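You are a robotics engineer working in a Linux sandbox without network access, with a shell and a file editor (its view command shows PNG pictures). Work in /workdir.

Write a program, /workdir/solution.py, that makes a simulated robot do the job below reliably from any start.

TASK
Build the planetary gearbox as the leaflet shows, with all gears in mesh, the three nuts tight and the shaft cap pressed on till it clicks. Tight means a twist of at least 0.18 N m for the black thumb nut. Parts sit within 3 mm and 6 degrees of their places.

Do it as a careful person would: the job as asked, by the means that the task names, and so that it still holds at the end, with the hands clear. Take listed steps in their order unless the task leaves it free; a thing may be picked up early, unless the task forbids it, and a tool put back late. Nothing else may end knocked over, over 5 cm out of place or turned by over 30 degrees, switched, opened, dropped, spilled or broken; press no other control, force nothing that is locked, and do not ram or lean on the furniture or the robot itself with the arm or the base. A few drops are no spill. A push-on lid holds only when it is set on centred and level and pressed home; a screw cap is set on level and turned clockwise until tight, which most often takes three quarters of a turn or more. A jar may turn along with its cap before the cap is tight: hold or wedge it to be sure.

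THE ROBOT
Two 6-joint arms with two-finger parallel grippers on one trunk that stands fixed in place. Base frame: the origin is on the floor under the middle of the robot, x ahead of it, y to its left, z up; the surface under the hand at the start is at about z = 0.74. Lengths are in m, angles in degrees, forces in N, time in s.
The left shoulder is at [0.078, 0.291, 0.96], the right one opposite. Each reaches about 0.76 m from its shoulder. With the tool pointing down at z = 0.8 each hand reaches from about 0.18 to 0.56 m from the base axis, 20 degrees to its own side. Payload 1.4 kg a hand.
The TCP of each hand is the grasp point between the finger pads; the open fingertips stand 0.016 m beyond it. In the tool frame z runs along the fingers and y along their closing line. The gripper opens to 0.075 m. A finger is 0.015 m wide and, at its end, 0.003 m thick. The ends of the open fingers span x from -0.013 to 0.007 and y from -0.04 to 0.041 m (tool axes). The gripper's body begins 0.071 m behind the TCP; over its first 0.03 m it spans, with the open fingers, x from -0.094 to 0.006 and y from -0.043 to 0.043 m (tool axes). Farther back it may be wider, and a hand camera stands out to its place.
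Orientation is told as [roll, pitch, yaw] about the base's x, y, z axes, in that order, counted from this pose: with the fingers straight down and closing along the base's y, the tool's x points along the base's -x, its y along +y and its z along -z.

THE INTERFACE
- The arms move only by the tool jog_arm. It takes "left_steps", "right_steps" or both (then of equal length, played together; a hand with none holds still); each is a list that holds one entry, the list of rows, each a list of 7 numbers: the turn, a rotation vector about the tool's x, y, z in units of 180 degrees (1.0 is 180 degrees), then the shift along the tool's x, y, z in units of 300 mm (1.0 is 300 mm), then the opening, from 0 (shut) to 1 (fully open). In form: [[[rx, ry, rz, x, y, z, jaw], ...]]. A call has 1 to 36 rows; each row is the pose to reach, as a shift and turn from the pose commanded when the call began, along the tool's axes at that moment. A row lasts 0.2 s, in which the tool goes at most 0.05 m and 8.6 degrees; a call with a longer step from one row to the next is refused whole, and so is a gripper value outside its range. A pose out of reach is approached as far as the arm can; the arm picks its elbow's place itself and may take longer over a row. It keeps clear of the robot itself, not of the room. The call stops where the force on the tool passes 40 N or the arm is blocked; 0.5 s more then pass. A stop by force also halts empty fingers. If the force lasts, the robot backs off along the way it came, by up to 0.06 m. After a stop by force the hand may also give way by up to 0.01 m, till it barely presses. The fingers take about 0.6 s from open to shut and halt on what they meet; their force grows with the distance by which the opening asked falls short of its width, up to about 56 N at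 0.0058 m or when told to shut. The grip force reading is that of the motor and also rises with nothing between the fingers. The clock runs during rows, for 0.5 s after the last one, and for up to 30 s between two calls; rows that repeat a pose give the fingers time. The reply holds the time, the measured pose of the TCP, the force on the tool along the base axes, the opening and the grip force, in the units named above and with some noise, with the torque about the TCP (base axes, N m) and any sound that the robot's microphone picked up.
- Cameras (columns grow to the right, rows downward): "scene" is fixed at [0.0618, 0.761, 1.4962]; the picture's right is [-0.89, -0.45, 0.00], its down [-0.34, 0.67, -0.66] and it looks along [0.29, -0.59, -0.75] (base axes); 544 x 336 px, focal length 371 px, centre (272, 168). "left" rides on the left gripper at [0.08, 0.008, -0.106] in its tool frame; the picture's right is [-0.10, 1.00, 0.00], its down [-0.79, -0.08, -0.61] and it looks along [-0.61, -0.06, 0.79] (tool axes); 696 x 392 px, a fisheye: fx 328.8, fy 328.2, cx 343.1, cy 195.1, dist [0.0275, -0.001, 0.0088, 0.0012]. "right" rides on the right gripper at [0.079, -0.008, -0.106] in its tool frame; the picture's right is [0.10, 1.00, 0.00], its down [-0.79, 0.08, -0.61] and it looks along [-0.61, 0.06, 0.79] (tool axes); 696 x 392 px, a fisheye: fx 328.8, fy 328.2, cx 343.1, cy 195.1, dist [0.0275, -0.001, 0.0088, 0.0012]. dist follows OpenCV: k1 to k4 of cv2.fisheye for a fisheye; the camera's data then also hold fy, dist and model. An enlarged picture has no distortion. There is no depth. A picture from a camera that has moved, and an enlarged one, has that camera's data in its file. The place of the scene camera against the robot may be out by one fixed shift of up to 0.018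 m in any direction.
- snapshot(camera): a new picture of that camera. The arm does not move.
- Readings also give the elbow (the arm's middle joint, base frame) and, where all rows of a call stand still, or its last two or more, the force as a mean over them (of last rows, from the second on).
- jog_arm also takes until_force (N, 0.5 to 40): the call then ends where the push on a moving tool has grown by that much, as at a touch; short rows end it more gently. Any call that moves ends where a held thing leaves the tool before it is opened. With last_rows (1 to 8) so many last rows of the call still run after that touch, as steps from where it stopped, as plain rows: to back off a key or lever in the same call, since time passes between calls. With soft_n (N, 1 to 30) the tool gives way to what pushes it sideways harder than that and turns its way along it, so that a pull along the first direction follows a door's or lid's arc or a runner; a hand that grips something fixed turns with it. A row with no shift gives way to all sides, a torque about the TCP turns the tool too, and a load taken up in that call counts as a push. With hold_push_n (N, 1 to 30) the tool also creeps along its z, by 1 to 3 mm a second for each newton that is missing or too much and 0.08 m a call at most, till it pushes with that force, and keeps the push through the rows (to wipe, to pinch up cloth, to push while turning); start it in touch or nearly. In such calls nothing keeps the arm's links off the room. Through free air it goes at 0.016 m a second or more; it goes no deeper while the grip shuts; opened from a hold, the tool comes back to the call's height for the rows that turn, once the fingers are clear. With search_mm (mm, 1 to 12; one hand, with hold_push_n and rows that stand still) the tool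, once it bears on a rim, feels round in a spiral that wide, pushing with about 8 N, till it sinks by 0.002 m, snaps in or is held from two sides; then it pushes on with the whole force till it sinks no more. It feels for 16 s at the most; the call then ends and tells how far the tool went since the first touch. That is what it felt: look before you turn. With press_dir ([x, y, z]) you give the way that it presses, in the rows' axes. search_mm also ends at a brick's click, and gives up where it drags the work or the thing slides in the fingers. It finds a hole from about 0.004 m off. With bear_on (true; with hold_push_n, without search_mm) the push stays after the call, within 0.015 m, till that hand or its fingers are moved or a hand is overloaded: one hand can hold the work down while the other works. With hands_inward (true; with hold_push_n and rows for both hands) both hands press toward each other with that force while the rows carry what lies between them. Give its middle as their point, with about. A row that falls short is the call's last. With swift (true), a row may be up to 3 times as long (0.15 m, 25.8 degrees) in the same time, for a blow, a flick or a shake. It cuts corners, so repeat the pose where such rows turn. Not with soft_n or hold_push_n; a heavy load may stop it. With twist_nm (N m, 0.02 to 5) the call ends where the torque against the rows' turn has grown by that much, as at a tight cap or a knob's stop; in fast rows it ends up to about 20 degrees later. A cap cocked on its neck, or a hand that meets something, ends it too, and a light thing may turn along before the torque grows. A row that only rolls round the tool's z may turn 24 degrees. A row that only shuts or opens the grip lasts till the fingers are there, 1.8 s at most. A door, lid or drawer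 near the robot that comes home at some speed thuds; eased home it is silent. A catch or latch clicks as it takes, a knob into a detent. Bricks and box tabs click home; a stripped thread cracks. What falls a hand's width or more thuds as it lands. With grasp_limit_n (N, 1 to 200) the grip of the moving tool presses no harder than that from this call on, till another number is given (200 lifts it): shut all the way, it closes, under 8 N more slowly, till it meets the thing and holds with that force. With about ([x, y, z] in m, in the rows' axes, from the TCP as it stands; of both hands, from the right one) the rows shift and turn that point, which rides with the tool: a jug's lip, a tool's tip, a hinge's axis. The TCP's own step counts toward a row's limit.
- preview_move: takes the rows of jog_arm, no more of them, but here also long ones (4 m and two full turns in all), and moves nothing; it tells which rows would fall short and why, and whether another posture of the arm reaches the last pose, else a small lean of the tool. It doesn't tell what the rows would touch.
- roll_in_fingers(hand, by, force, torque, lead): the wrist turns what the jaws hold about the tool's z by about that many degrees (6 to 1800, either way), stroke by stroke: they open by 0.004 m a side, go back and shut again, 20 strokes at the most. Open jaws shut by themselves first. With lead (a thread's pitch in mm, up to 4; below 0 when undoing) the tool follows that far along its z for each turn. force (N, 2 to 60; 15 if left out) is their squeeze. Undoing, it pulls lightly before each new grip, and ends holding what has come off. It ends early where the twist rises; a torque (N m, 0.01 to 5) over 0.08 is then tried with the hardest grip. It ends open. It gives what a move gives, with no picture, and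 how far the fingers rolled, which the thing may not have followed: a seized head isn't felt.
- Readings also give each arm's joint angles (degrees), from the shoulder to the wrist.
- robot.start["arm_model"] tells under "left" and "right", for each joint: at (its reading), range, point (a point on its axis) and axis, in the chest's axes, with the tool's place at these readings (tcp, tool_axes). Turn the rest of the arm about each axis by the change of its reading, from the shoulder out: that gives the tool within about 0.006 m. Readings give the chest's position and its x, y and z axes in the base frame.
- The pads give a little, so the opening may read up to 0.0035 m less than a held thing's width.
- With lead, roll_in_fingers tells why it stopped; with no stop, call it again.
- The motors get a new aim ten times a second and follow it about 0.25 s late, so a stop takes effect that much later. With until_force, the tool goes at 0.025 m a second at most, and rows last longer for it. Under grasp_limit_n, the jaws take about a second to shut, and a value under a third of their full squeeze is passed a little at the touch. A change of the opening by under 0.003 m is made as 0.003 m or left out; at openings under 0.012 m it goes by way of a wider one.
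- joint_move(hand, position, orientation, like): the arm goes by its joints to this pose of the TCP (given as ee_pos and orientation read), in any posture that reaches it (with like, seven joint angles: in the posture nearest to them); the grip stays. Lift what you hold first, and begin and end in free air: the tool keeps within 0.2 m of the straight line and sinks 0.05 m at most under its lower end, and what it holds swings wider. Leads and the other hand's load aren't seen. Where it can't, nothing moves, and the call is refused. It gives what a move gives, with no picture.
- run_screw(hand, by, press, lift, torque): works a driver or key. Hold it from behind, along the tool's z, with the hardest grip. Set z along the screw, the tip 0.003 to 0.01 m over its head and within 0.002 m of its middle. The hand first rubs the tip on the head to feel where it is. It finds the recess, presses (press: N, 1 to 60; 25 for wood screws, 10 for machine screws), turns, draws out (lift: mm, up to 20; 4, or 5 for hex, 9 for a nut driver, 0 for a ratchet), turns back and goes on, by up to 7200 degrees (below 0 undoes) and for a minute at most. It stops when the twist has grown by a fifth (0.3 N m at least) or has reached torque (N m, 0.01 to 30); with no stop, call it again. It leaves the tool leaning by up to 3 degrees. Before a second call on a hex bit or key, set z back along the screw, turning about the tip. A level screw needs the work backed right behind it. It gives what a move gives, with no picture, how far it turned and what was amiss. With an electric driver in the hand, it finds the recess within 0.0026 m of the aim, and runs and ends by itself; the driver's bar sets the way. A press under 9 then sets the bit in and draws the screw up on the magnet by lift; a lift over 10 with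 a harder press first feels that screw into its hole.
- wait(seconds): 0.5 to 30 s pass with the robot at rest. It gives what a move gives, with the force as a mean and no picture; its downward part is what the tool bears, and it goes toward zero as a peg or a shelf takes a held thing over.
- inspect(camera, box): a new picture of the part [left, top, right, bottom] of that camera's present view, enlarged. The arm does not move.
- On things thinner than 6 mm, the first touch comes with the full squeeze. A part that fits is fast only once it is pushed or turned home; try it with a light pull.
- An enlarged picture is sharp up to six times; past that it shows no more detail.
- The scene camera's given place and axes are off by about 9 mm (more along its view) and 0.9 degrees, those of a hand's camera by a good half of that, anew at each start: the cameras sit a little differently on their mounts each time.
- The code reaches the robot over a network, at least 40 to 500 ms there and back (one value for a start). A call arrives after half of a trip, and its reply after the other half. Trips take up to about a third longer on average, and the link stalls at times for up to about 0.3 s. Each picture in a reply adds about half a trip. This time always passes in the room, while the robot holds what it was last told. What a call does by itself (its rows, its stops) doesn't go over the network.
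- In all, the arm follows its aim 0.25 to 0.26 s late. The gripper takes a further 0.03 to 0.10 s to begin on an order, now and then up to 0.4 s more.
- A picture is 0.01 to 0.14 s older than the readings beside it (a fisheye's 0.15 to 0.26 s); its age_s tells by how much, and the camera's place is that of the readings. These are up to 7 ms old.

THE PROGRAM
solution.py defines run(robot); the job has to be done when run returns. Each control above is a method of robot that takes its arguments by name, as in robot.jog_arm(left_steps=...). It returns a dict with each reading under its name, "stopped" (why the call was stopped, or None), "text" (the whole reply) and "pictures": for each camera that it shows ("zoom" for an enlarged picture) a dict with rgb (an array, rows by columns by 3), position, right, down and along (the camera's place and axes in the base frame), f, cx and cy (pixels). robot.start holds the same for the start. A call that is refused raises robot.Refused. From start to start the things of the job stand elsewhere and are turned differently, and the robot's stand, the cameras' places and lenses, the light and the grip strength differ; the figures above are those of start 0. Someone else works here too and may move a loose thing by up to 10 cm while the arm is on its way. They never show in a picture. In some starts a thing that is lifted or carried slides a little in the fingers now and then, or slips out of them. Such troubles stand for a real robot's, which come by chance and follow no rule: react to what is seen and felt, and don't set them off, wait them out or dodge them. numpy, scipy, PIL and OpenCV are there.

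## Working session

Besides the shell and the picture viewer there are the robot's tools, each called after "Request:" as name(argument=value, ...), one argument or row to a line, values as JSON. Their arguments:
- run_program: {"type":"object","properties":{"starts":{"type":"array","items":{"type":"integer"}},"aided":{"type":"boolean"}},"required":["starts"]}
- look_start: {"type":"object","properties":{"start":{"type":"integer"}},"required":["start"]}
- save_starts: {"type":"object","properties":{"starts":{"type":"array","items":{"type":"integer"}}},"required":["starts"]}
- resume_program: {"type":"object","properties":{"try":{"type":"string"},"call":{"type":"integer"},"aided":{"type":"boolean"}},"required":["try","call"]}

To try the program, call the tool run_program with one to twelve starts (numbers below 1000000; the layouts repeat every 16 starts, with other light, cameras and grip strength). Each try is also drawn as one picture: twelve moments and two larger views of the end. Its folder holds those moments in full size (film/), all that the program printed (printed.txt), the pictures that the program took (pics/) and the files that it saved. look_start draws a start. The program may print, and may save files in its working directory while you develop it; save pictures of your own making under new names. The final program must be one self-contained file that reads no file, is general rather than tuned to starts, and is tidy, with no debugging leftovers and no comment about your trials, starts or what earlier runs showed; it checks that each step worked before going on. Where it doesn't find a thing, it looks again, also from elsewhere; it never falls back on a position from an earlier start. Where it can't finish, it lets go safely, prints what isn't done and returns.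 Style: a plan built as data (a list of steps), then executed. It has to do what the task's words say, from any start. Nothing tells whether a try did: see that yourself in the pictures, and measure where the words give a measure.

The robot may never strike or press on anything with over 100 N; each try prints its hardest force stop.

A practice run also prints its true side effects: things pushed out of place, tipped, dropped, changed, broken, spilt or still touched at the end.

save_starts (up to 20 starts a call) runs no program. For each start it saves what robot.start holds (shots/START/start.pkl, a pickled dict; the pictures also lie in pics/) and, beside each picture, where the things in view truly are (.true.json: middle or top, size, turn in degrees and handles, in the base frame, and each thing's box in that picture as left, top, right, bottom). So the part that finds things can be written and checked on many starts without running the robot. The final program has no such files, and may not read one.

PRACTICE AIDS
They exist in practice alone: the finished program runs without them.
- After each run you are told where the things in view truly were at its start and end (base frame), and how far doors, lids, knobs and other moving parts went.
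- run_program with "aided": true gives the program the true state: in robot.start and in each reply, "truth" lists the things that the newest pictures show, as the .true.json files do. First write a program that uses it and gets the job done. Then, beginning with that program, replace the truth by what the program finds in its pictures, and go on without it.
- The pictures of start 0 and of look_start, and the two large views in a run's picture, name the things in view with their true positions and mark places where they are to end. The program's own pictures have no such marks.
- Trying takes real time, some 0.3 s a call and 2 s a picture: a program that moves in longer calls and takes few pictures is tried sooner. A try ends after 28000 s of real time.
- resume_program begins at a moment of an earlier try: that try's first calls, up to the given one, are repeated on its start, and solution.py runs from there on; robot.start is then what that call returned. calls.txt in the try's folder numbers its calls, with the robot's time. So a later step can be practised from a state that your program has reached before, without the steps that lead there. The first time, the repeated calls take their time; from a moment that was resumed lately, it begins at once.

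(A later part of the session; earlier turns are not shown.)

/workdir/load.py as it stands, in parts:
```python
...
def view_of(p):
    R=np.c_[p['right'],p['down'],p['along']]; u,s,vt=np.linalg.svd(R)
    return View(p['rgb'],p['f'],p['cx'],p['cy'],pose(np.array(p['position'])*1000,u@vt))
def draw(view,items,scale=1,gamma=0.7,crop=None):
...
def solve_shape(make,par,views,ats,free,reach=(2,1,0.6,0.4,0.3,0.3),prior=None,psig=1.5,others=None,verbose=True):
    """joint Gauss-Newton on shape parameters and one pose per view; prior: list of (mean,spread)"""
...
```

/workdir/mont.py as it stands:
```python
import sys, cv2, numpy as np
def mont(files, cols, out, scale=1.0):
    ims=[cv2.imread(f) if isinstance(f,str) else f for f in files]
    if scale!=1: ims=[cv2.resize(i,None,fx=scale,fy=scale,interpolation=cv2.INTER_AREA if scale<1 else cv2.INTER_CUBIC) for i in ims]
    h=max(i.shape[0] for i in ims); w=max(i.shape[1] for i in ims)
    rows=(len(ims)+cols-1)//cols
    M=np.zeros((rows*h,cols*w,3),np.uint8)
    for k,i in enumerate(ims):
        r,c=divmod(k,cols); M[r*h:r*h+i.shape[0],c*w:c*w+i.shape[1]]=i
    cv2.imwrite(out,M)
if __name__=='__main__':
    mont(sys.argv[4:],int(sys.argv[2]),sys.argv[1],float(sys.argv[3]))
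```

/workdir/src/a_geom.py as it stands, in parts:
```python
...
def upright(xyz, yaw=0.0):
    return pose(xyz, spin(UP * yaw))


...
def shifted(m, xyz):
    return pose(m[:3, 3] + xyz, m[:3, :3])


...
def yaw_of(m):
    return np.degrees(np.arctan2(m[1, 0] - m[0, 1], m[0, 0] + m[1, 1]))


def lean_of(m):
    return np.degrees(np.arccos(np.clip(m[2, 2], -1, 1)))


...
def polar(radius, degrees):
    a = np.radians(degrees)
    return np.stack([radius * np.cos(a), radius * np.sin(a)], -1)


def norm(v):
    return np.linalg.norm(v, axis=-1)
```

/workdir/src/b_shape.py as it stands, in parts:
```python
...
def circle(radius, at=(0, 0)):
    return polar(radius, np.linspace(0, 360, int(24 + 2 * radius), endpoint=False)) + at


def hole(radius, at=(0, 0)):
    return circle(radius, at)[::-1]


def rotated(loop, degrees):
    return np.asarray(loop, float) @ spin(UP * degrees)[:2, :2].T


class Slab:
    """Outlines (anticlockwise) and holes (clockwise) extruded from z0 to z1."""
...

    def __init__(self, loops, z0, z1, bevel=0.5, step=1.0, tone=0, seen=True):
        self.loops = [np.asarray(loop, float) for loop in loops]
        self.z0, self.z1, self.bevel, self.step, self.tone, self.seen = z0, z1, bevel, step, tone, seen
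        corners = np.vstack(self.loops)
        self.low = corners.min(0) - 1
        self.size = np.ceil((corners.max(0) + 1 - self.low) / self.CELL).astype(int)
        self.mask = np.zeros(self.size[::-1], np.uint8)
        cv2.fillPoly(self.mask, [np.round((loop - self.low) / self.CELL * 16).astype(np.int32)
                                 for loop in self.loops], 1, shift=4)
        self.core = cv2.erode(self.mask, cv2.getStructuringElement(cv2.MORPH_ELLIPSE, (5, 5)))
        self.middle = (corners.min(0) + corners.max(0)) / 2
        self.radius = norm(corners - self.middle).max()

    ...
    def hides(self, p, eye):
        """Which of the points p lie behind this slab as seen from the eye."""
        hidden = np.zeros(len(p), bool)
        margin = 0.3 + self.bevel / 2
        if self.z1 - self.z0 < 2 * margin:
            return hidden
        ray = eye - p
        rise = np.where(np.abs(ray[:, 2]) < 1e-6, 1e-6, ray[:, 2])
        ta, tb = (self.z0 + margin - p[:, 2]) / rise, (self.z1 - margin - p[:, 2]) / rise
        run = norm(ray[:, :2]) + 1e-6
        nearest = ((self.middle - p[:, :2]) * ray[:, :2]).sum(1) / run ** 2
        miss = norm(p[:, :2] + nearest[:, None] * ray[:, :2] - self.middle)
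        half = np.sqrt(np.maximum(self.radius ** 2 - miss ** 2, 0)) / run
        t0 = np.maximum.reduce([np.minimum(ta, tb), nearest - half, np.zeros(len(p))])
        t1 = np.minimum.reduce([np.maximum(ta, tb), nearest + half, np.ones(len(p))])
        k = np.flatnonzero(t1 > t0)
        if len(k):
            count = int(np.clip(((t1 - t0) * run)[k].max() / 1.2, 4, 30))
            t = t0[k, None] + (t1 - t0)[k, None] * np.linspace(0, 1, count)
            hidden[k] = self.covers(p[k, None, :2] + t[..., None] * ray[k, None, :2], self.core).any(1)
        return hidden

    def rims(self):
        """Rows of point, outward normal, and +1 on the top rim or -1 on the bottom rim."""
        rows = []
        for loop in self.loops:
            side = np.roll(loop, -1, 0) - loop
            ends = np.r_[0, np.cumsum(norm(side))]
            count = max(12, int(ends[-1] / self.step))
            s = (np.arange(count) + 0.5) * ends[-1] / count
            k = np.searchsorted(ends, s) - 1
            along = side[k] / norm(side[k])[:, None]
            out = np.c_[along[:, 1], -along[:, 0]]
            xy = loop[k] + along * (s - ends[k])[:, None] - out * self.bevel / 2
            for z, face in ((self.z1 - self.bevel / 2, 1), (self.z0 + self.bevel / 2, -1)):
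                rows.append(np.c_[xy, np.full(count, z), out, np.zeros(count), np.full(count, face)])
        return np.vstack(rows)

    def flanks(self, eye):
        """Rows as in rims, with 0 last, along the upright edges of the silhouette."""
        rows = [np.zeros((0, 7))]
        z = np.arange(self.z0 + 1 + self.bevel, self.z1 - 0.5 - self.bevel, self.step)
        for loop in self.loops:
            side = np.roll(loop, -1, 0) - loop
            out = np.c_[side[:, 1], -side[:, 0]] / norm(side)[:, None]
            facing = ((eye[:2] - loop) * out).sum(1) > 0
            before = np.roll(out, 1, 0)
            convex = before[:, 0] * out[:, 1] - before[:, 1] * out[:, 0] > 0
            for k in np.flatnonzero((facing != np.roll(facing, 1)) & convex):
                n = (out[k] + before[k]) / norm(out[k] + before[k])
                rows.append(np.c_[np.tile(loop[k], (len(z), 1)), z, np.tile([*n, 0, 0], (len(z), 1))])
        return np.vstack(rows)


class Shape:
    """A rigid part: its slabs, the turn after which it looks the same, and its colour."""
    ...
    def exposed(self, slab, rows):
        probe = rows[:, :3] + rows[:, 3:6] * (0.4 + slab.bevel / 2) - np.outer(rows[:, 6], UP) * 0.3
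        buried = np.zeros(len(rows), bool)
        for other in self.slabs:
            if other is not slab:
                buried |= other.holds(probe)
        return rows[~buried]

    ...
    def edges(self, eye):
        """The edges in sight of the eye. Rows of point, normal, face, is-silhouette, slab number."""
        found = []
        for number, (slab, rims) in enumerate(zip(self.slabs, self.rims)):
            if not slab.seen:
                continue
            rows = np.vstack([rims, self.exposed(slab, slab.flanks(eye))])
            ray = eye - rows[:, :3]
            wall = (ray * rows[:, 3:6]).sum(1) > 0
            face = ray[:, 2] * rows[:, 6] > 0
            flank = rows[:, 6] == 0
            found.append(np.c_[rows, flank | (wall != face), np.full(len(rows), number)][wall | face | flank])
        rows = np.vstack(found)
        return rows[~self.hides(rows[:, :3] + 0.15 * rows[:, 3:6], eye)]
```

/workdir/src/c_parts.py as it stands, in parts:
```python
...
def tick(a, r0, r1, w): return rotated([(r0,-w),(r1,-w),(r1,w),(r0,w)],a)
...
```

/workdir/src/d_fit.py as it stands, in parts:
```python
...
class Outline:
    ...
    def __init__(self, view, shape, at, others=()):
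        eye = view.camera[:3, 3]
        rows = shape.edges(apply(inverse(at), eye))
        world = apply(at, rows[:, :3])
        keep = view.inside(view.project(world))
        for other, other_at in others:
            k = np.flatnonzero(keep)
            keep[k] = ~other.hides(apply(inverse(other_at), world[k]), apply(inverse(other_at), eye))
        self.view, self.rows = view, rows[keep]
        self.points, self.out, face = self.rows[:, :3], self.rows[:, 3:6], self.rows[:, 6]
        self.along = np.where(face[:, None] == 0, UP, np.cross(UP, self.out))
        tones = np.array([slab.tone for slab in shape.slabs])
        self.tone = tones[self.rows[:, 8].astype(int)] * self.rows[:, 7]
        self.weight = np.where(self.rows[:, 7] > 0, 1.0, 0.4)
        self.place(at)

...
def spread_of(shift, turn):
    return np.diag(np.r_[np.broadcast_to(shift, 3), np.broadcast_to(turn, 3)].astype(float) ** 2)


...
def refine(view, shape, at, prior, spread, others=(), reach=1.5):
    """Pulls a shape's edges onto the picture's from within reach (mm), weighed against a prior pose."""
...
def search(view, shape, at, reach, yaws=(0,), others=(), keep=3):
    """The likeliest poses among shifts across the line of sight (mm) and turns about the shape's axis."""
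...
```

View /workdir/v/m.png

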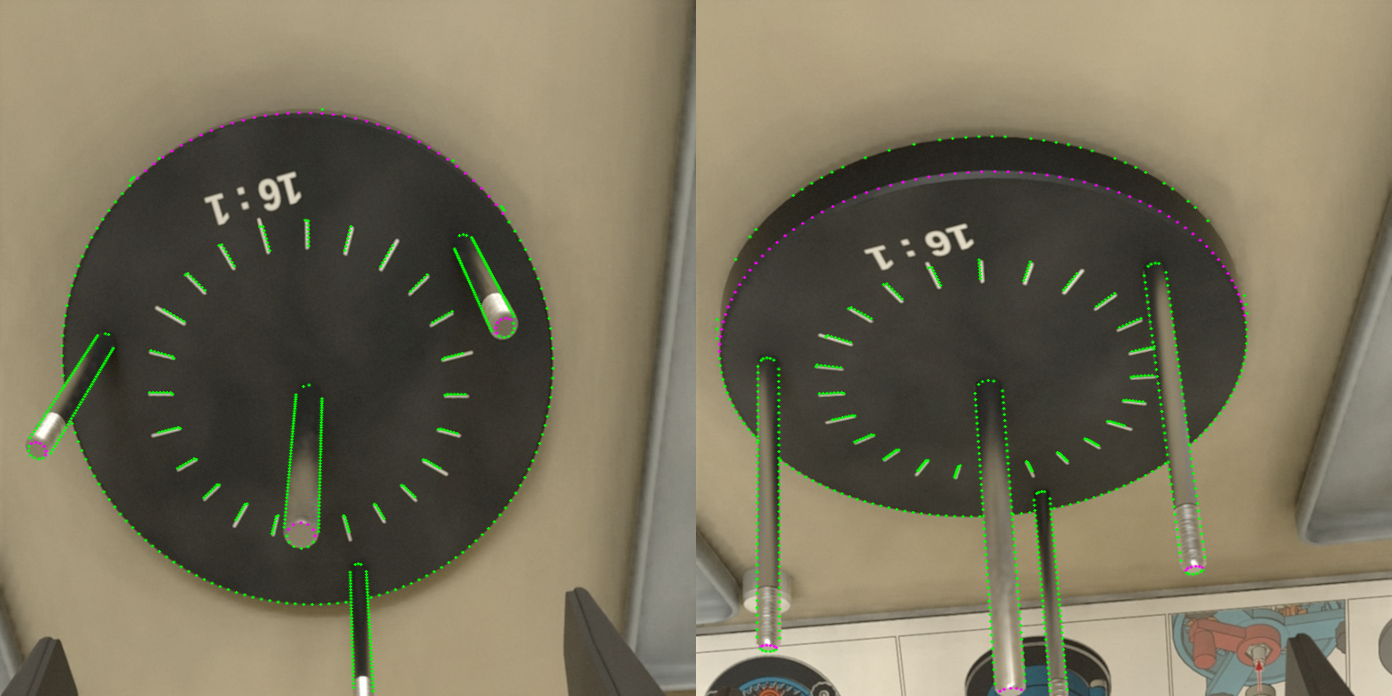

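```bash
cd /workdir && python3 - <<'E'
import re
s=open('src/b_shape.py').read()
a=s.index('    def rims(self):'); b=s.index('    def flanks')
s=s[:a]+'''    def rims(self):
        """Rows of point, outward normal, face (+1 top, -1 bottom) and rim (+1, -1: a bevel's outer, inner edge)."""
        rows = []
        for loop in self.loops:
            side = np.roll(loop, -1, 0) - loop
            ends = np.r_[0, np.cumsum(norm(side))]
            count = max(12, int(ends[-1] / self.step))
            s = (np.arange(count) + 0.5) * ends[-1] / count
            k = np.searchsorted(ends, s) - 1
            along = side[k] / norm(side[k])[:, None]
            out = np.c_[along[:, 1], -along[:, 0], np.zeros(count)]
            xy = loop[k] + along * (s - ends[k])[:, None]
            for z, face in ((self.z1, 1), (self.z0, -1)):
                corner = np.c_[xy, np.full(count, z)]
                for rim in (1, -1) if self.bevel else (0,):
                    cut = self.bevel * (face * UP if rim > 0 else out)
                    rows.append(np.c_[corner - cut, out, np.tile([face, rim], (count, 1))])
        return np.vstack(rows)

'''+s[b:]
s=s.replace('with 0 last, along','with face and rim 0, along').replace('np.zeros((0, 7))','np.zeros((0, 8))').replace('[*n, 0, 0]','[*n, 0, 0, 0]')
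s=s.replace("(0.4 + slab.bevel / 2) - np.outer(rows[:, 6], UP) * 0.3","(0.4 + slab.bevel * (rows[:, 7:] < 0)) - np.outer(rows[:, 6], UP) * 0.3")
a=s.index("            ray = eye - rows[:, :3]\n"); b=s.index("        rows = np.vstack(found)")
s=s[:a]+'''            ray = eye - rows[:, :3]
            wall, face = (ray * rows[:, 3:6]).sum(1), ray[:, 2] * rows[:, 6]
            lower, upper = wall + face * (rows[:, 7] < 0) > 0, face + wall * (rows[:, 7] > 0) > 0
            flank = rows[:, 6] == 0
            found.append(np.c_[rows[:, :7], flank | (lower != upper), np.full(len(rows), number)][lower | upper | flank])
'''+s[b:]
open('src/b_shape.py','w').write(s)
s=open('src/d_fit.py').read()
s=s.replace("1.0, 0.4)","1.0, 0.25)")
open('src/d_fit.py','w').write(s)
E
cat > mk.py <<'E'
from load import *
def teeth(profile,count,phase=0):
    half=[(r,w) for r,w in profile]; one=np.array([(r,-w) for r,w in half]+[(r,w) for r,w in half[::-1]])
    return np.vstack([rotated(one,phase+360*k/count) for k in range(count)])
def arm(r0,w0,r1,w1,a):
    return rotated(np.vstack([[(r0,-w0)],polar(w1,np.linspace(-90,90,9))+[r1,0],[(r0,w0)]]),a)
def gear(p,z0,z1,ph=0):
    return [Slab([teeth([(p['root']-0.5,p['w0']),(14.2,p['w1']),(p['tip'],p['w2'])],12,ph)],z0+1,z1-1.5,0),Slab([circle(p['root'])],z0,z1,0.4)]
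def base(p):
    return Shape([Slab([circle(p['r'])],2,p['h'],p['b'],3.0,-1),
      Slab([circle(p['rs'])],p['h']-1,p['hs'],p['bs'],2.0)]+
      [Slab([circle(p['rp'],polar(62,a))],p['h']-1,p['hp'],p['bp'],2.0) for a in THIRDS]+
      [Slab([tick(a,p['t0'],p['t1'],p['tw']) for k,a in enumerate(range(60,420,15))],p['h'],p['h']+0.01,0,1.5,1)],120)
def spacer(p): return Shape([Slab([circle(8),hole(p['ri'])],0,p['h'],p['b'],0.5)])
def carrier(p,z=0):
    return [Slab([circle(p['hub']),hole(p['ri'])],z,z+p['t'],p['b'])]+[Slab([arm(6,p['w0'],30,p['w1'],a)],z,z+p['t'],p['b']) for a in THIRDS]+[Slab([circle(p['rp'],polar(30,a))],z+p['t']-1,z+p['h'],p['bp'],0.7) for a in THIRDS]
def red(p): return Shape(carrier(p),120)
def yellow(p): return Shape(carrier(p,p['z'])+gear(p,0,p['g'],p['ph'])+[Slab([circle(p['neck'])],p['g'],p['z']+1,0)],120)
def ring(p):
    return Shape([Slab([circle(p['ro']),hole(p['ri'])],0,p['h'],p['b'],2.0)]+[Slab([arm(p['ro']-2,p['w0'],p['rl'],p['w1'],a),hole(p['rh'],polar(62,a))],0,p['h'],p['b']) for a in THIRDS]+
      [Slab([rotated([(p['tip'],-p['t1']),(p['ri']+0.5,-p['t0']),(p['ri']+0.5,p['t0']),(p['tip'],p['t1'])],a+p['ph']) for a in range(0,360,10)],1,p['g'],0,1.5)],120)
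def planet(p): return Shape(gear(p,0,p['g'])+[Slab([circle(p['hub']),hole(p['ri'])],p['g']-1,p['h'],p['b'],0.6)],30)
def sun(p): return Shape(gear(p,0,p['g'],p['ph'])+[Slab([circle(p['neck'])],p['g']-1,p['zs'],0.5),Slab([polar(p['hex'],np.arange(0,360,60)),hole(p['ri'])],p['zs']-1,p['h'],p['b'],0.6)],60)
def bridge(p): return Shape([Slab([circle(p['hub']),hole(p['ri'])],0,p['h'],p['b'])]+[Slab([arm(12,p['w0'],p['rl'],p['w1'],a),hole(p['rh'],polar(62,a))],0,p['h'],p['b'],1.5) for a in THIRDS],120)
def crank(p): return Shape([Slab([circle(p['hub']),polar(p['hex'],np.arange(0,360,60)+p['ph'])[::-1]],0,p['h'],p['b']),Slab([[(11,-p['w']),(p['l'],-p['w']),(p['l'],p['w']),(11,p['w'])]],p['z0'],p['z1'],0.5),Slab([circle(p['rk'],(p['xk'],0))],p['z1']-1,p['hk'],p['bk'])],360)
def nut(p):
    a=np.arange(0,360,5); return Shape([Slab([polar(p['r']+p['a']*np.cos(np.radians(12*a)),a),hole(p['ri'])],0,p['h'],p['b'],0.7,-1)],30)
G=dict(root=11.5,w0=1.5,w1=1.8,tip=17,w2=0.5,g=10)
C=dict(hub=11,ri=4.4,t=8,b=0.5,w0=8.5,w1=7.5,rp=4,h=28,bp=1)
P=dict(base=dict(r=75,h=13.7,b=1.2,rs=4,hs=110,bs=1.2,rp=2.8,hp=100,bp=1,t0=42,t1=49,tw=0.4),spacer=dict(ri=3.3,h=10,b=0.5),red=C,yellow={**C,**G,'z':18,'ph':0,'neck':8},
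 ring=dict(ro=54,ri=48.5,h=28,b=0.5,w0=9,rl=62,w1=7.5,rh=3.3,tip=43,t0=2.5,t1=0.8,ph=5,g=9),planet={**G,'hub':8,'ri':4.4,'h':19,'b':0.5},
 sun={**G,'ph':0,'neck':8,'zs':37,'hex':8,'ri':4.3,'h':47,'b':0.8},bridge=dict(hub=18,ri=8.5,h=8,b=0.5,w0=9,rl=62,w1=8,rh=3.3),
 crank=dict(hub=13,hex=8.3,ph=0,h=10,b=0.2,w=6.5,l=45,z0=1,z1=8,rk=6.5,xk=38,hk=32,bk=3),nut=dict(r=11.5,a=0.4,ri=3,h=10,b=0.5))
E
cat > t2.py <<'E'
from mk import *
L4=pickle.load(open('runs/004_start0/log.pkl','rb')); L5=pickle.load(open('runs/005_start2/log.pkl','rb'))
where=dict(base=(L4,[459,153,740],12),spacer=(L4,[404,389,744],1),red=(L4,[341,321,744],40),yellow=(L4,[511,327,744],40),ring=(L4,[360,480,744],40),planet=(L4,[337,-146,744],10),sun=(L4,[340,-220,744],20),bridge=(L5,[412,-235,744],40),crank=(L5,[440,-76,744],90),nut=(L5,[375,-110,744],8))
ims=[]; out={}
for n in sys.argv[1:]:
    L,X,ny=where[n]; V=[view_of(e['pic']) for e in L if e['tag']==n]; mk=globals()[n]; S=mk(P[n]); A=[]
    if n=='crank': V=V[1:]
    for v in V:
        at=upright(X,10 if n=='base' else 0); yaws=np.arange(ny)*(S.period or 1)/ny if n!='base' else np.arange(-6,7,3)
        cs=[]
        for dz in (0,8,16): 
            ray=at[:3,3]-v.camera[:3,3]; cs+=search(v,S,shifted(at,ray*dz/ray[2]),45,yaws,keep=2)
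        fs=[refine(v,S,c,c,spread_of(15,[2,2,5]),reach=r) for c in cs for r in (1,2.5)]
        f=max(fs,key=lambda f:f.score); A.append(f.at)
    free=[k for k in P[n] if not (k=='h' and n in('planet','sun'))]
    if n=='nut': free.remove('h')
    print(n,end=': '); par,A=solve_shape(mk,P[n],V,A,free,psig=1,verbose=False); par,A=solve_shape(mk,par,V,A,free,psig=1)
    print('   ',[np.round(np.r_[a[:3,3]-X,yaw_of(a),lean_of(a)],1).tolist() for a in A[:3]])
    S=mk(par); ims+=[draw(v,[(S,a)],crop=480) for v,a in list(zip(V,A))[:2]]
mont(ims,4,'v/m.png')
E
python3 t2.py base spacer red yellow ring planet sun bridge crank nut
```

```text
base: r=74.68(0.02)  h=13.45(0.07)  b=0.24(0.04)  rs=4.01(0.01)  hs=109.16(0.12)  bs=1.08(0.07)  rp=2.74(0.01)  hp=99.14(0.09)  bp=0.84(0.05)  t0=41.97(0.04)  t1=49.02(0.05)  tw=0.35(0.02) | scores [0.76 0.76 0.82 0.87 0.76 0.76 0.77 0.77 0.78 0.75 0.76 0.77]
    [[12.7, -14.2, -1.1, 8.9, 2.2], [11.0, -13.2, -1.4, 8.9, 2.0], [11.5, -18.7, 13.9, 9.2, 2.4]]
spacer: ri=3.39(0.05)  h=9.20(0.12)  b=0.03(0.05) | scores [0.94 0.93 0.94]
    [[21.2, -46.3, 9.6, 0.4, 3.7], [7.4, 0.7, 7.6, 2.6, 3.3], [1.8, -4.8, 0.6, -0.1, 2.2]]
red: hub=12.98(0.03)  ri=4.39(0.05)  t=7.37(0.06)  b=0.03(0.03)  w0=8.55(0.04)  w1=8.40(0.02)  rp=3.99(0.02)  h=25.63(0.08)  bp=1.10(0.05) | scores [0.73 0.89 0.82]
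    [[16.3, -2.8, -1.4, 68.3, 2.6], [15.8, -2.4, 11.3, 68.4, 2.3], [9.1, -7.6, 1.9, 68.2, 1.9]]
yellow: hub=11.73(0.08)  ri=3.99(0.09)  t=7.94(0.15)  b=0.48(0.10)  w0=2.18(0.07)  w1=1.68(0.06)  rp=3.71(0.03)  h=27.86(0.23)  bp=0.57(0.09)  root=12.08(0.06)  tip=16.37(0.10)  w2=0.43(0.15)  g=9.13(0.13)  z=15.79(0.15)  ph=-2.70(0.22)  neck=8.13(0.14) | scores [0.25 0.32 0.25]
    [[26.0, -3.7, 14.5, 33.8, 2.7], [6.1, -3.9, 17.3, 34.8, 3.8], [0.5, -6.1, 14.3, 39.5, 5.2]]
ring: ro=53.94(0.04)  ri=47.90(0.04)  h=26.99(0.08)  b=-0.01(0.03)  w0=8.10(0.07)  rl=62.07(0.08)  w1=7.96(0.04)  rh=3.31(0.04)  tip=43.18(0.05)  t0=4.00(0.06)  t1=0.80(0.05)  ph=5.00(0.03)  g=8.01(0.09) | scores [0.89 0.82 0.87]
    [[-1.1, 7.3, -3.6, 90.2, 2.0], [-2.9, 11.5, 7.2, 90.3, 3.0], [-6.5, 7.2, 1.7, 90.2, 2.8]]
planet: root=12.04(0.04)  w0=1.80(0.05)  w1=2.14(0.03)  tip=17.33(0.06)  w2=0.73(0.05)  g=10.30(0.08)  hub=8.07(0.04)  ri=4.32(0.04)  b=0.06(0.04) | scores [0.88 0.82 0.86]
    [[-1.7, -7.7, 7.1, 7.3, 2.1], [0.0, -7.1, -4.8, 6.1, 2.8], [2.6, -7.2, 2.4, 7.2, 2.1]]
sun: root=12.04(0.04)  w0=1.78(0.06)  w1=2.11(0.03)  tip=17.27(0.05)  w2=0.80(0.05)  g=10.02(0.10)  ph=1.23(0.23)  neck=9.06(0.03)  zs=36.35(0.16)  hex=8.41(0.04)  ri=4.42(0.04)  b=0.18(0.05) | scores [0.73 0.71 0.72]
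    [[-4.5, -7.1, 6.9, 17.3, 3.8], [-3.5, -7.5, -6.0, 45.7, 3.3], [-0.0, -7.8, 1.8, 16.8, 2.4]]
bridge: hub=18.31(0.05)  ri=8.88(0.05)  h=6.61(0.06)  b=-0.03(0.05)  w0=8.25(0.05)  rl=60.58(0.17)  w1=8.21(0.05)  rh=3.47(0.12) | scores [0.78 0.75 0.53]
    [[-13.4, 2.5, 17.3, 7.1, 3.6], [-22.0, -2.3, 22.1, 6.1, 2.6], [-16.3, 0.2, 12.9, 6.8, 6.0]]
crank: hub=14.07(0.05)  hex=9.00(0.08)  ph=-0.21(0.84)  h=11.02(0.12)  b=-0.02(0.05)  w=6.96(0.04)  l=45.24(0.13)  z0=-0.11(0.16)  z1=9.19(0.12)  rk=7.11(0.05)  xk=38.19(0.10)  hk=30.82(0.38)  bk=0.50(0.37) | scores [0.76 0.69]
    [[-1.1, 31.2, 7.0, -71.9, 3.1], [-9.2, 27.5, 1.8, -70.7, 3.2]]
nut: r=13.58(0.14)  a=0.47(0.02)  ri=3.50(0.08)  b=-0.03(0.04) | scores [0.84 0.79 0.78]
    [[0.9, 11.8, -15.2, 14.4, 3.7], [12.6, 19.2, 0.0, 13.1, 3.1], [-4.6, 14.6, -8.9, 13.8, 4.3]]
```

View /workdir/v/m.png

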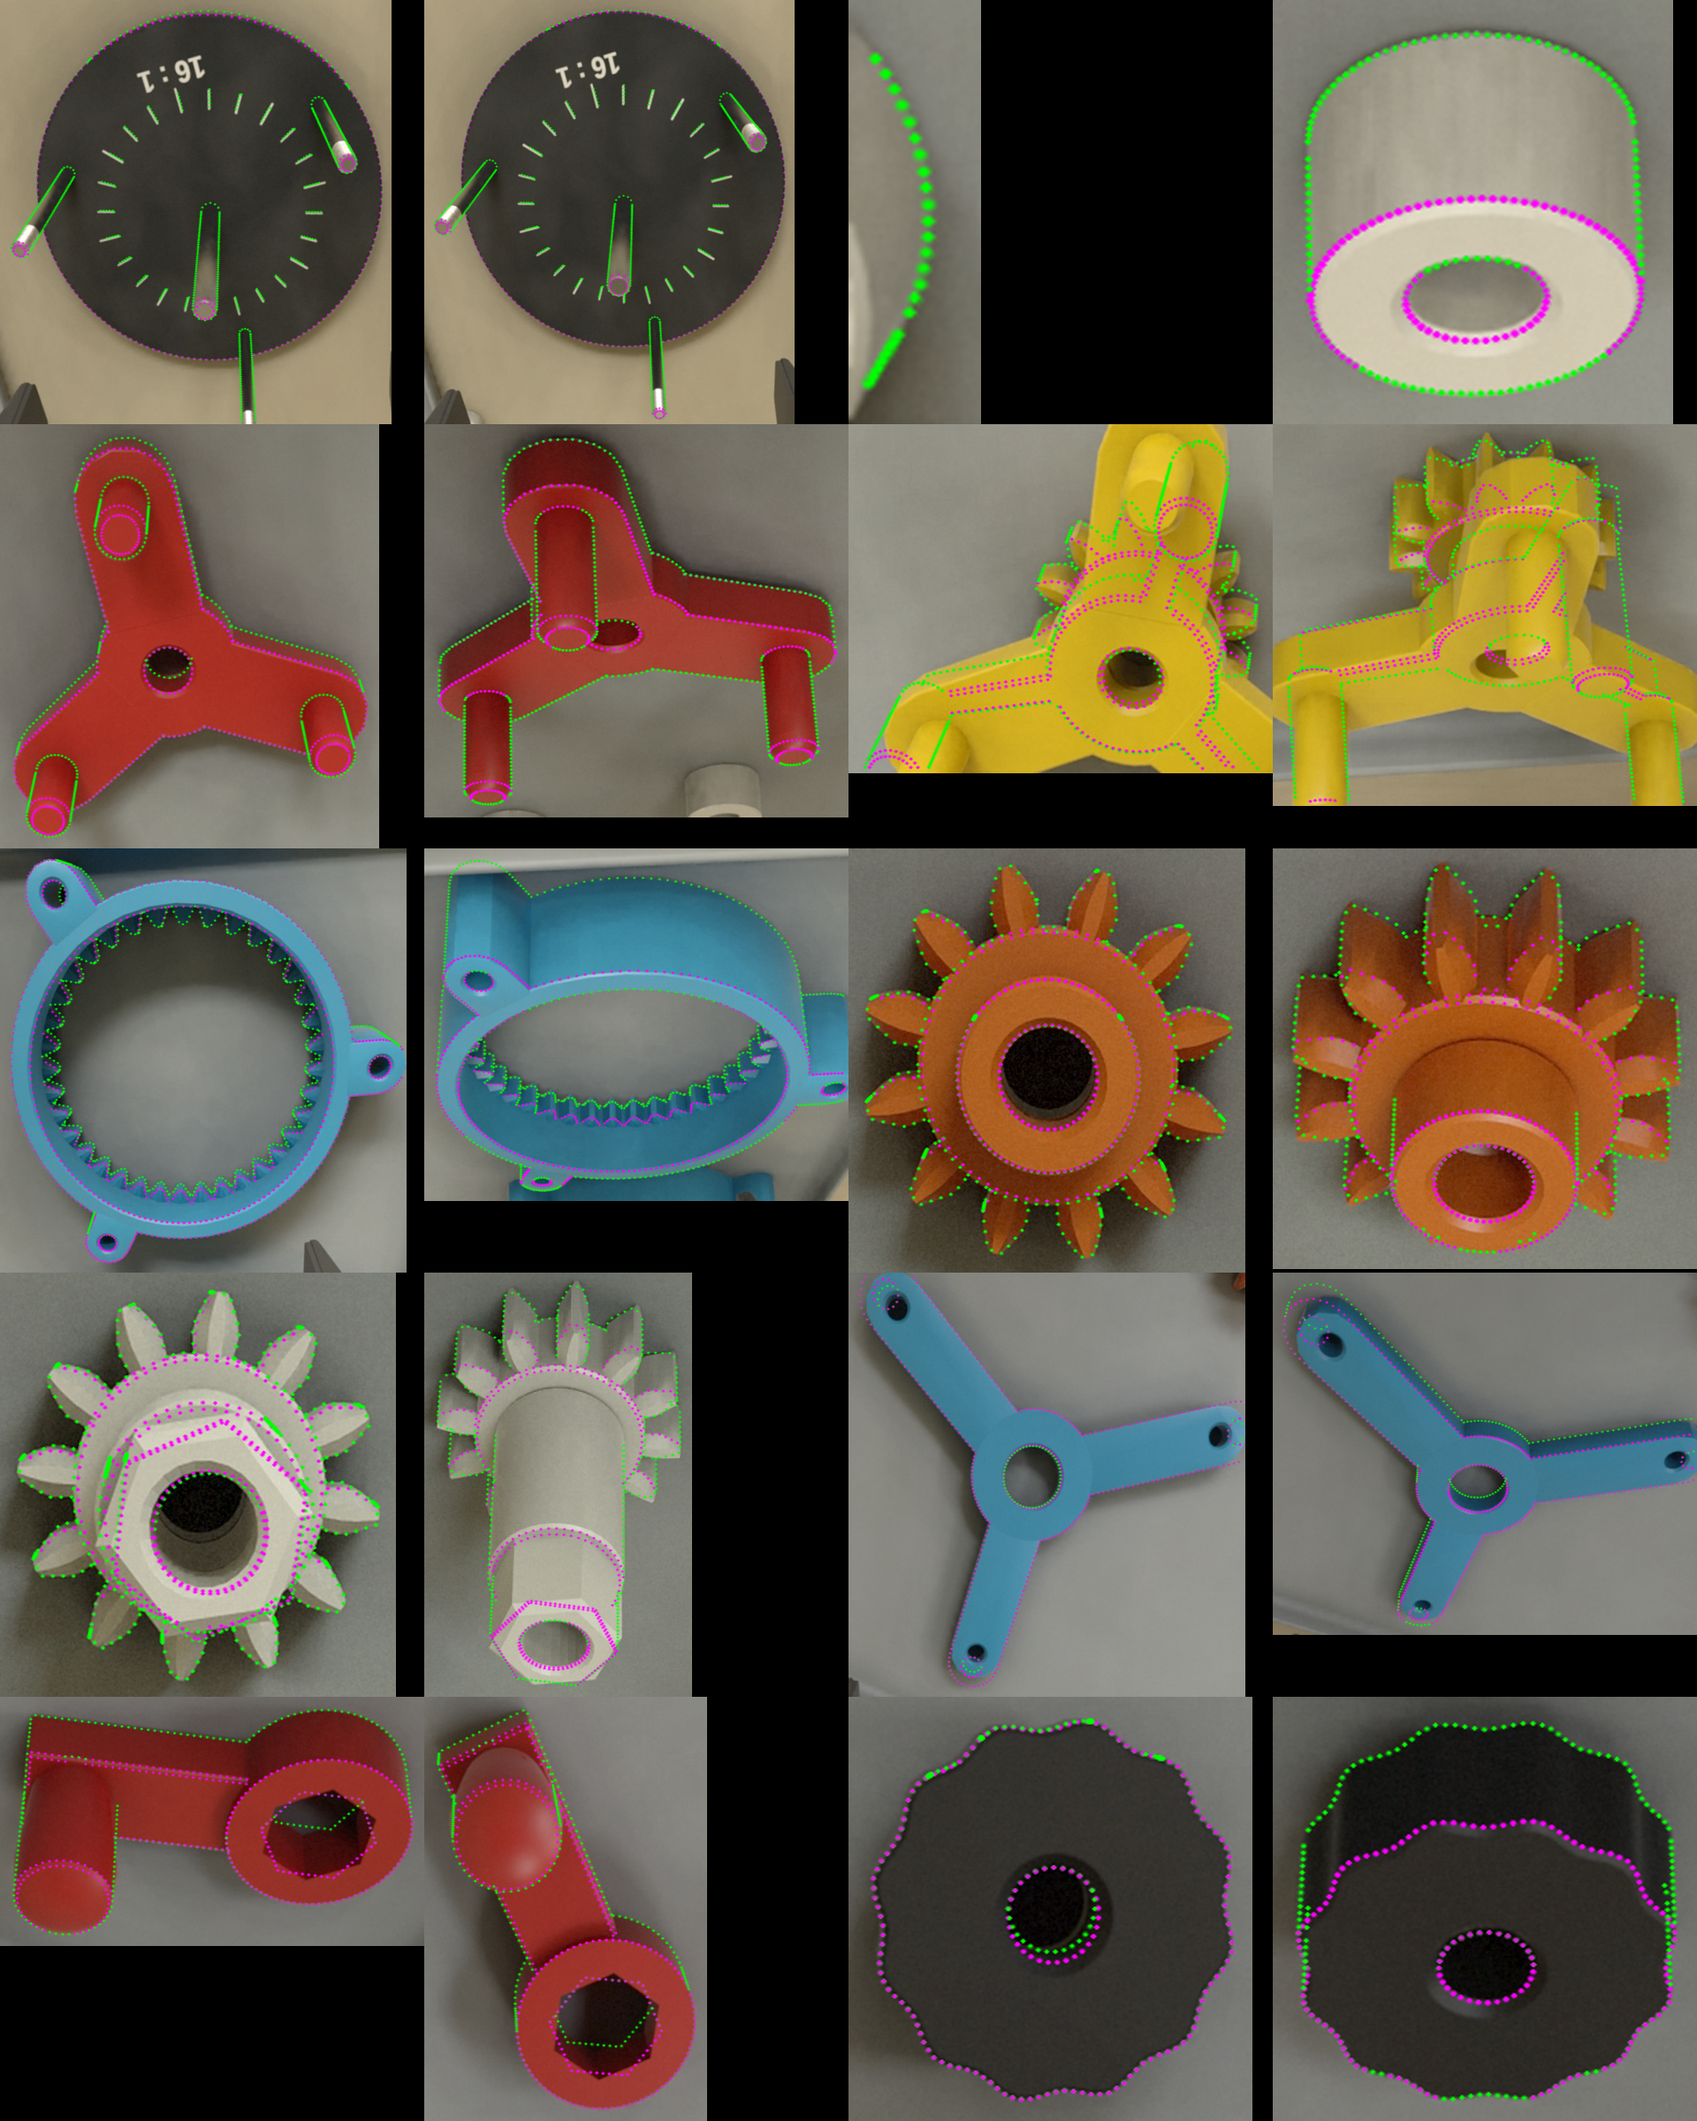

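```bash
cd /workdir && python3 - <<'E'
s=open('src/b_shape.py').read()
a=s.index('    def rims(self):'); b=s.index('    def flanks')
s=s[:a]+'''    def rims(self):
        """Rows of point, outward normal, and +1 on the top rim or -1 on the bottom rim."""
        rows = []
        for loop in self.loops:
            side = np.roll(loop, -1, 0) - loop
            ends = np.r_[0, np.cumsum(norm(side))]
            count = max(12, int(ends[-1] / self.step))
            s = (np.arange(count) + 0.5) * ends[-1] / count
            k = np.searchsorted(ends, s) - 1
            along = side[k] / norm(side[k])[:, None]
            xy = loop[k] + along * (s - ends[k])[:, None]
            for z, face in ((self.z1, 1), (self.z0, -1)):
                rows.append(np.c_[xy, np.full(count, z), along[:, 1], -along[:, 0], np.tile([0, face], (count, 1))])
        return np.vstack(rows)

'''+s[b:]
s=s.replace('with face and rim 0, along','with 0 last, along').replace('np.zeros((0, 8))','np.zeros((0, 7))').replace('[*n, 0, 0, 0]','[*n, 0, 0]')
s=s.replace("(0.4 + slab.bevel * (rows[:, 7:] < 0))","0.4")
s=s.replace("z0, z1, bevel=0.5, step","z0, z1, step").replace("self.z1, self.bevel, self.step","self.z1, self.step").replace("z1, bevel, step","z1, step")
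s=s.replace("margin = 0.3 + self.bevel / 2","margin = 0.3").replace("self.z0 + 1 + self.bevel, self.z1 - 0.5 - self.bevel","self.z0 + 1, self.z1 - 0.5")
a=s.index("            wall, face = (ray"); b=s.index("        rows = np.vstack(found)")
s=s[:a]+'''            wall, face = (ray * rows[:, 3:6]).sum(1) > 0, ray[:, 2] * rows[:, 6] > 0
            flank = rows[:, 6] == 0
            found.append(np.c_[rows, flank | (wall != face), np.full(len(rows), number)][wall | face | flank])
'''+s[b:]
open('src/b_shape.py','w').write(s)
s=open('src/d_fit.py').read()
s=s.replace("1.0, 0.25)","1.0, 0.35)")
open('src/d_fit.py','w').write(s)
E
cat > mk.py <<'E'
from load import *
def teeth(profile,count,phase=0):
    one=np.array([(r,-w) for r,w in profile]+[(r,w) for r,w in profile[::-1]])
    return np.vstack([rotated(one,phase+360*k/count) for k in range(count)])
def arm(r0,r1,w,a):
    return rotated(np.vstack([[(r0,-w)],polar(w,np.linspace(-90,90,7))+[r1,0],[(r0,w)]]),a)
def gear(p,ph=0):
    return [Slab([teeth([(p['root']-0.3,p['g0']),(14.2,p['g1']),(p['tip'],p['g2'])],12,ph)],p['gz0'],p['gz1']),Slab([circle(p['root'])],0.4,p['g'])]
def pin(r,at,z0,z1,step,b=1.0): return [Slab([circle(r,at)],z0,z1-b,step),Slab([circle(r-b,at)],z1-b-0.5,z1,step)]
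def base(p):
    return Shape([Slab([circle(p['r'])],p['z0'],p['h'],3.0,-1)]+pin(4,(0,0),14,p['hs'],2.0)+sum([pin(p['rp'],polar(62,a),14,p['hp'],2.0,0.8) for a in THIRDS],[])+
      [Slab([tick(a,42,49,0.35) for k,a in enumerate(range(60,420,15))],14,14.01,1.5,1)],120)
def spacer(p): return Shape([Slab([circle(8),hole(p['ri'])],0.4,p['h'],0.5)])
def carrier(p,z=0):
    return [Slab([circle(p['hub']),hole(p['ri'])],z+0.5,z+p['t'])]+[Slab([arm(8,p['l'],p['w'],a)],z+0.5,z+p['t']) for a in THIRDS]+sum([pin(4,polar(30,a),z+p['t'],z+p['h'],0.7) for a in THIRDS],[])
def red(p): return Shape(carrier(p,p['z']),120)
def yellow(p): return Shape(carrier(p,p['z'])+gear(p,p['ph'])+[Slab([circle(p['neck'])],p['g'],p['z']+1)],120)
def ring(p):
    return Shape([Slab([circle(p['ro']),hole(p['ri'])],0.5,p['h'],2.0)]+[Slab([arm(p['ro']-2,p['rl'],p['w'],a),hole(p['rh'],polar(62,a))],0.5,p['h']) for a in THIRDS]+
      [Slab([rotated([(p['tip'],-p['t1']),(p['ri']+0.2,-p['t0']),(p['ri']+0.2,p['t0']),(p['tip'],p['t1'])],a+5) for a in range(0,360,10)],p['z0'],p['g'],1.5)],120)
def planet(p): return Shape(gear(p)+[Slab([circle(8),hole(p['ri'])],p['g'],p['h'],0.6)],30)
def sun(p): return Shape(gear(p,p['ph'])+[Slab([circle(9)],p['g'],p['zs']),Slab([polar(p['hex'],np.arange(0,360,60)),hole(p['ri'])],p['zs'],p['h'],0.6)],60)
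def bridge(p): return Shape([Slab([circle(p['hub']),hole(p['ri'])],0.5,p['h'])]+[Slab([arm(14,p['rl'],p['w'],a),hole(p['rh'],polar(62,a))],0.5,p['h'],1.2) for a in THIRDS],120)
def crank(p): return Shape([Slab([circle(p['hub']),polar(p['hex'],np.arange(0,360,60)+30)[::-1]],0,p['h']),Slab([[(11,-p['w']),(45,-p['w']),(45,p['w']),(11,p['w'])]],p['z0'],p['z1']),Slab([circle(p['rk'],(p['xk'],0))],p['z1'],p['hk'])],360)
def nut(p):
    a=np.arange(0,360,5); return Shape([Slab([polar(p['r']+p['a']*np.cos(np.radians(12*a)),a),hole(p['ri'])],0.5,p['h'],0.7,-1)],30)
G=dict(root=11.9,g0=1.8,g1=2.1,tip=17.15,g2=0.75,g=9.8,gz0=1.3,gz1=9)
C=dict(hub=13,ri=4.3,t=7.8,w=8.5,l=30,h=26,z=2)
P=dict(base=dict(r=75,z0=2.5,h=13.2,hs=110,rp=2.75,hp=100),spacer=dict(ri=3.3,h=9.6),red=C,yellow={**C,**G,'z':20,'ph':0,'neck':8},
 ring=dict(ro=54,ri=48,h=27.5,rl=62,w=8,rh=3.3,tip=43.2,t0=3.7,t1=0.8,z0=1.5,g=8.5),planet={**G,'ri':4.3,'h':18.5},
 sun={**G,'ph':15,'zs':36,'hex':8.4,'ri':4.3,'h':46},bridge=dict(hub=19.3,ri=9.4,h=7.5,rl=62,w=8.7,rh=3.4),
 crank=dict(hub=14,hex=9.5,h=11,w=7,z0=0,z1=9.2,rk=7,xk=38,hk=30.5),nut=dict(r=12.5,a=0.45,ri=3.2,h=9.7))
E
sed -i "s/free=\[k for k in P\[n\].*/free=[k for k in P[n] if not (k=='z' and n=='red')]/; s/if n=='nut': free.remove('h')/if n=='nut': free.remove('r')/; s/at=upright(X,10/X=X if n!='spacer' else [408,387,744]; at=upright(X,10/; s/,45,yaws/,45 if n!='spacer' else 22,yaws/; s/\[:2\]\]/[1:2]]/; s/crop=480/crop=400/; s/mont(ims,4/mont(ims,5/" t2.py
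python3 t2.py base spacer red yellow ring planet sun bridge crank nut
```

```text
base: r=74.86(0.02)  z0=2.89(0.05)  h=12.87(0.03)  hs=109.85(0.09)  rp=2.75(0.01)  hp=99.89(0.06) | scores [0.79 0.79 0.87 0.89 0.8  0.8  0.81 0.81 0.83 0.81 0.81 0.81]
    [[12.9, -14.3, -1.7, 8.9, 2.4], [11.2, -13.3, -1.9, 8.9, 2.2], [11.8, -18.7, 13.5, 9.2, 2.7]]
spacer: ri=3.38(0.03)  h=9.52(0.11) | scores [0.96 0.94 0.95]
    [[2.2, 0.5, -6.0, -3.2, 2.2], [3.3, 2.7, 7.3, 6.4, 3.3], [-2.2, -2.8, 0.3, 0.3, 2.2]]
red: hub=12.96(0.04)  ri=4.43(0.05)  t=7.87(0.06)  w=8.45(0.02)  l=29.96(0.04)  h=26.16(0.07) | scores [0.71 0.85 0.77]
    [[16.1, -2.7, -3.3, 68.3, 1.9], [16.0, -2.3, 8.8, 68.4, 2.4], [9.0, -7.4, -0.3, 68.2, 1.8]]
yellow: hub=13.02(0.03)  ri=4.43(0.05)  t=7.76(0.06)  w=8.49(0.02)  l=30.00(0.04)  h=26.17(0.10)  z=19.55(0.24)  root=11.55(0.07)  g0=0.66(0.18)  g1=1.73(0.08)  tip=16.02(0.07)  g2=1.79(0.09)  g=9.75(0.28)  gz0=1.32(0.27)  gz1=8.18(0.26)  ph=0.75(0.19)  neck=8.06(0.12) | scores [0.74 0.71 0.77]
    [[30.3, -5.2, 6.2, 43.3, 4.0], [18.0, -5.8, 10.9, 43.4, 2.7], [11.4, -9.6, 1.4, 43.3, 2.1]]
ring: ro=53.93(0.05)  ri=47.89(0.05)  h=27.43(0.07)  rl=62.05(0.07)  w=8.03(0.03)  rh=3.31(0.04)  tip=43.19(0.05)  t0=3.78(0.06)  t1=0.83(0.05)  z0=1.38(0.09)  g=8.41(0.09) | scores [0.89 0.83 0.86]
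    [[-1.1, 7.3, -4.0, 90.2, 2.0], [-3.0, 11.5, 6.9, 90.3, 3.0], [-6.5, 7.3, 1.4, 90.2, 2.8]]
planet: root=11.99(0.03)  g0=1.90(0.05)  g1=2.11(0.03)  tip=17.18(0.05)  g2=0.77(0.05)  g=9.85(0.16)  gz0=1.31(0.17)  gz1=8.75(0.16)  ri=4.32(0.03)  h=18.77(0.18) | scores [0.9  0.79 0.85]
    [[-1.8, -7.7, 8.5, 7.3, 2.0], [-0.9, -7.4, -3.8, 6.1, 3.2], [2.4, -7.5, 3.5, 7.2, 2.4]]
sun: root=11.89(0.03)  g0=1.88(0.05)  g1=2.05(0.03)  tip=17.03(0.04)  g2=0.77(0.05)  g=9.74(0.18)  gz0=1.24(0.18)  gz1=8.43(0.17)  ph=14.72(0.24)  zs=34.68(0.27)  hex=8.62(0.03)  ri=4.28(0.03)  h=45.90(0.29) | scores [0.77 0.81 0.88]
    [[-4.6, -7.1, 9.9, 33.8, 3.5], [-5.3, -8.1, -3.5, 2.2, 3.5], [-0.4, -8.7, 5.3, 3.4, 3.0]]
bridge: hub=19.95(0.03)  ri=9.56(0.03)  h=7.82(0.08)  rl=62.01(0.07)  w=8.97(0.02)  rh=3.36(0.04) | scores [0.91 0.9  0.85]
    [[-12.7, 3.4, -2.7, 7.0, 2.9], [-10.3, 3.2, 6.9, 6.1, 2.7], [-15.6, 2.3, 2.1, 6.9, 3.3]]
crank: hub=14.01(0.03)  hex=8.94(0.04)  h=10.88(0.12)  w=6.91(0.04)  z0=0.23(0.19)  z1=8.55(0.18)  rk=7.05(0.03)  xk=38.01(0.08)  hk=30.03(0.24) | scores [0.85 0.78]
    [[-1.8, 30.7, 8.0, -71.9, 3.1], [-9.2, 27.0, 3.0, -70.7, 3.2]]
nut: a=0.43(0.02)  ri=3.15(0.07)  h=9.72(0.12) | scores [0.84 0.81 0.78]
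    [[-0.5, 10.1, 2.1, 14.4, 3.7], [1.5, 13.5, 11.9, 13.1, 3.1], [-4.7, 8.6, 7.1, 13.9, 4.1]]
```

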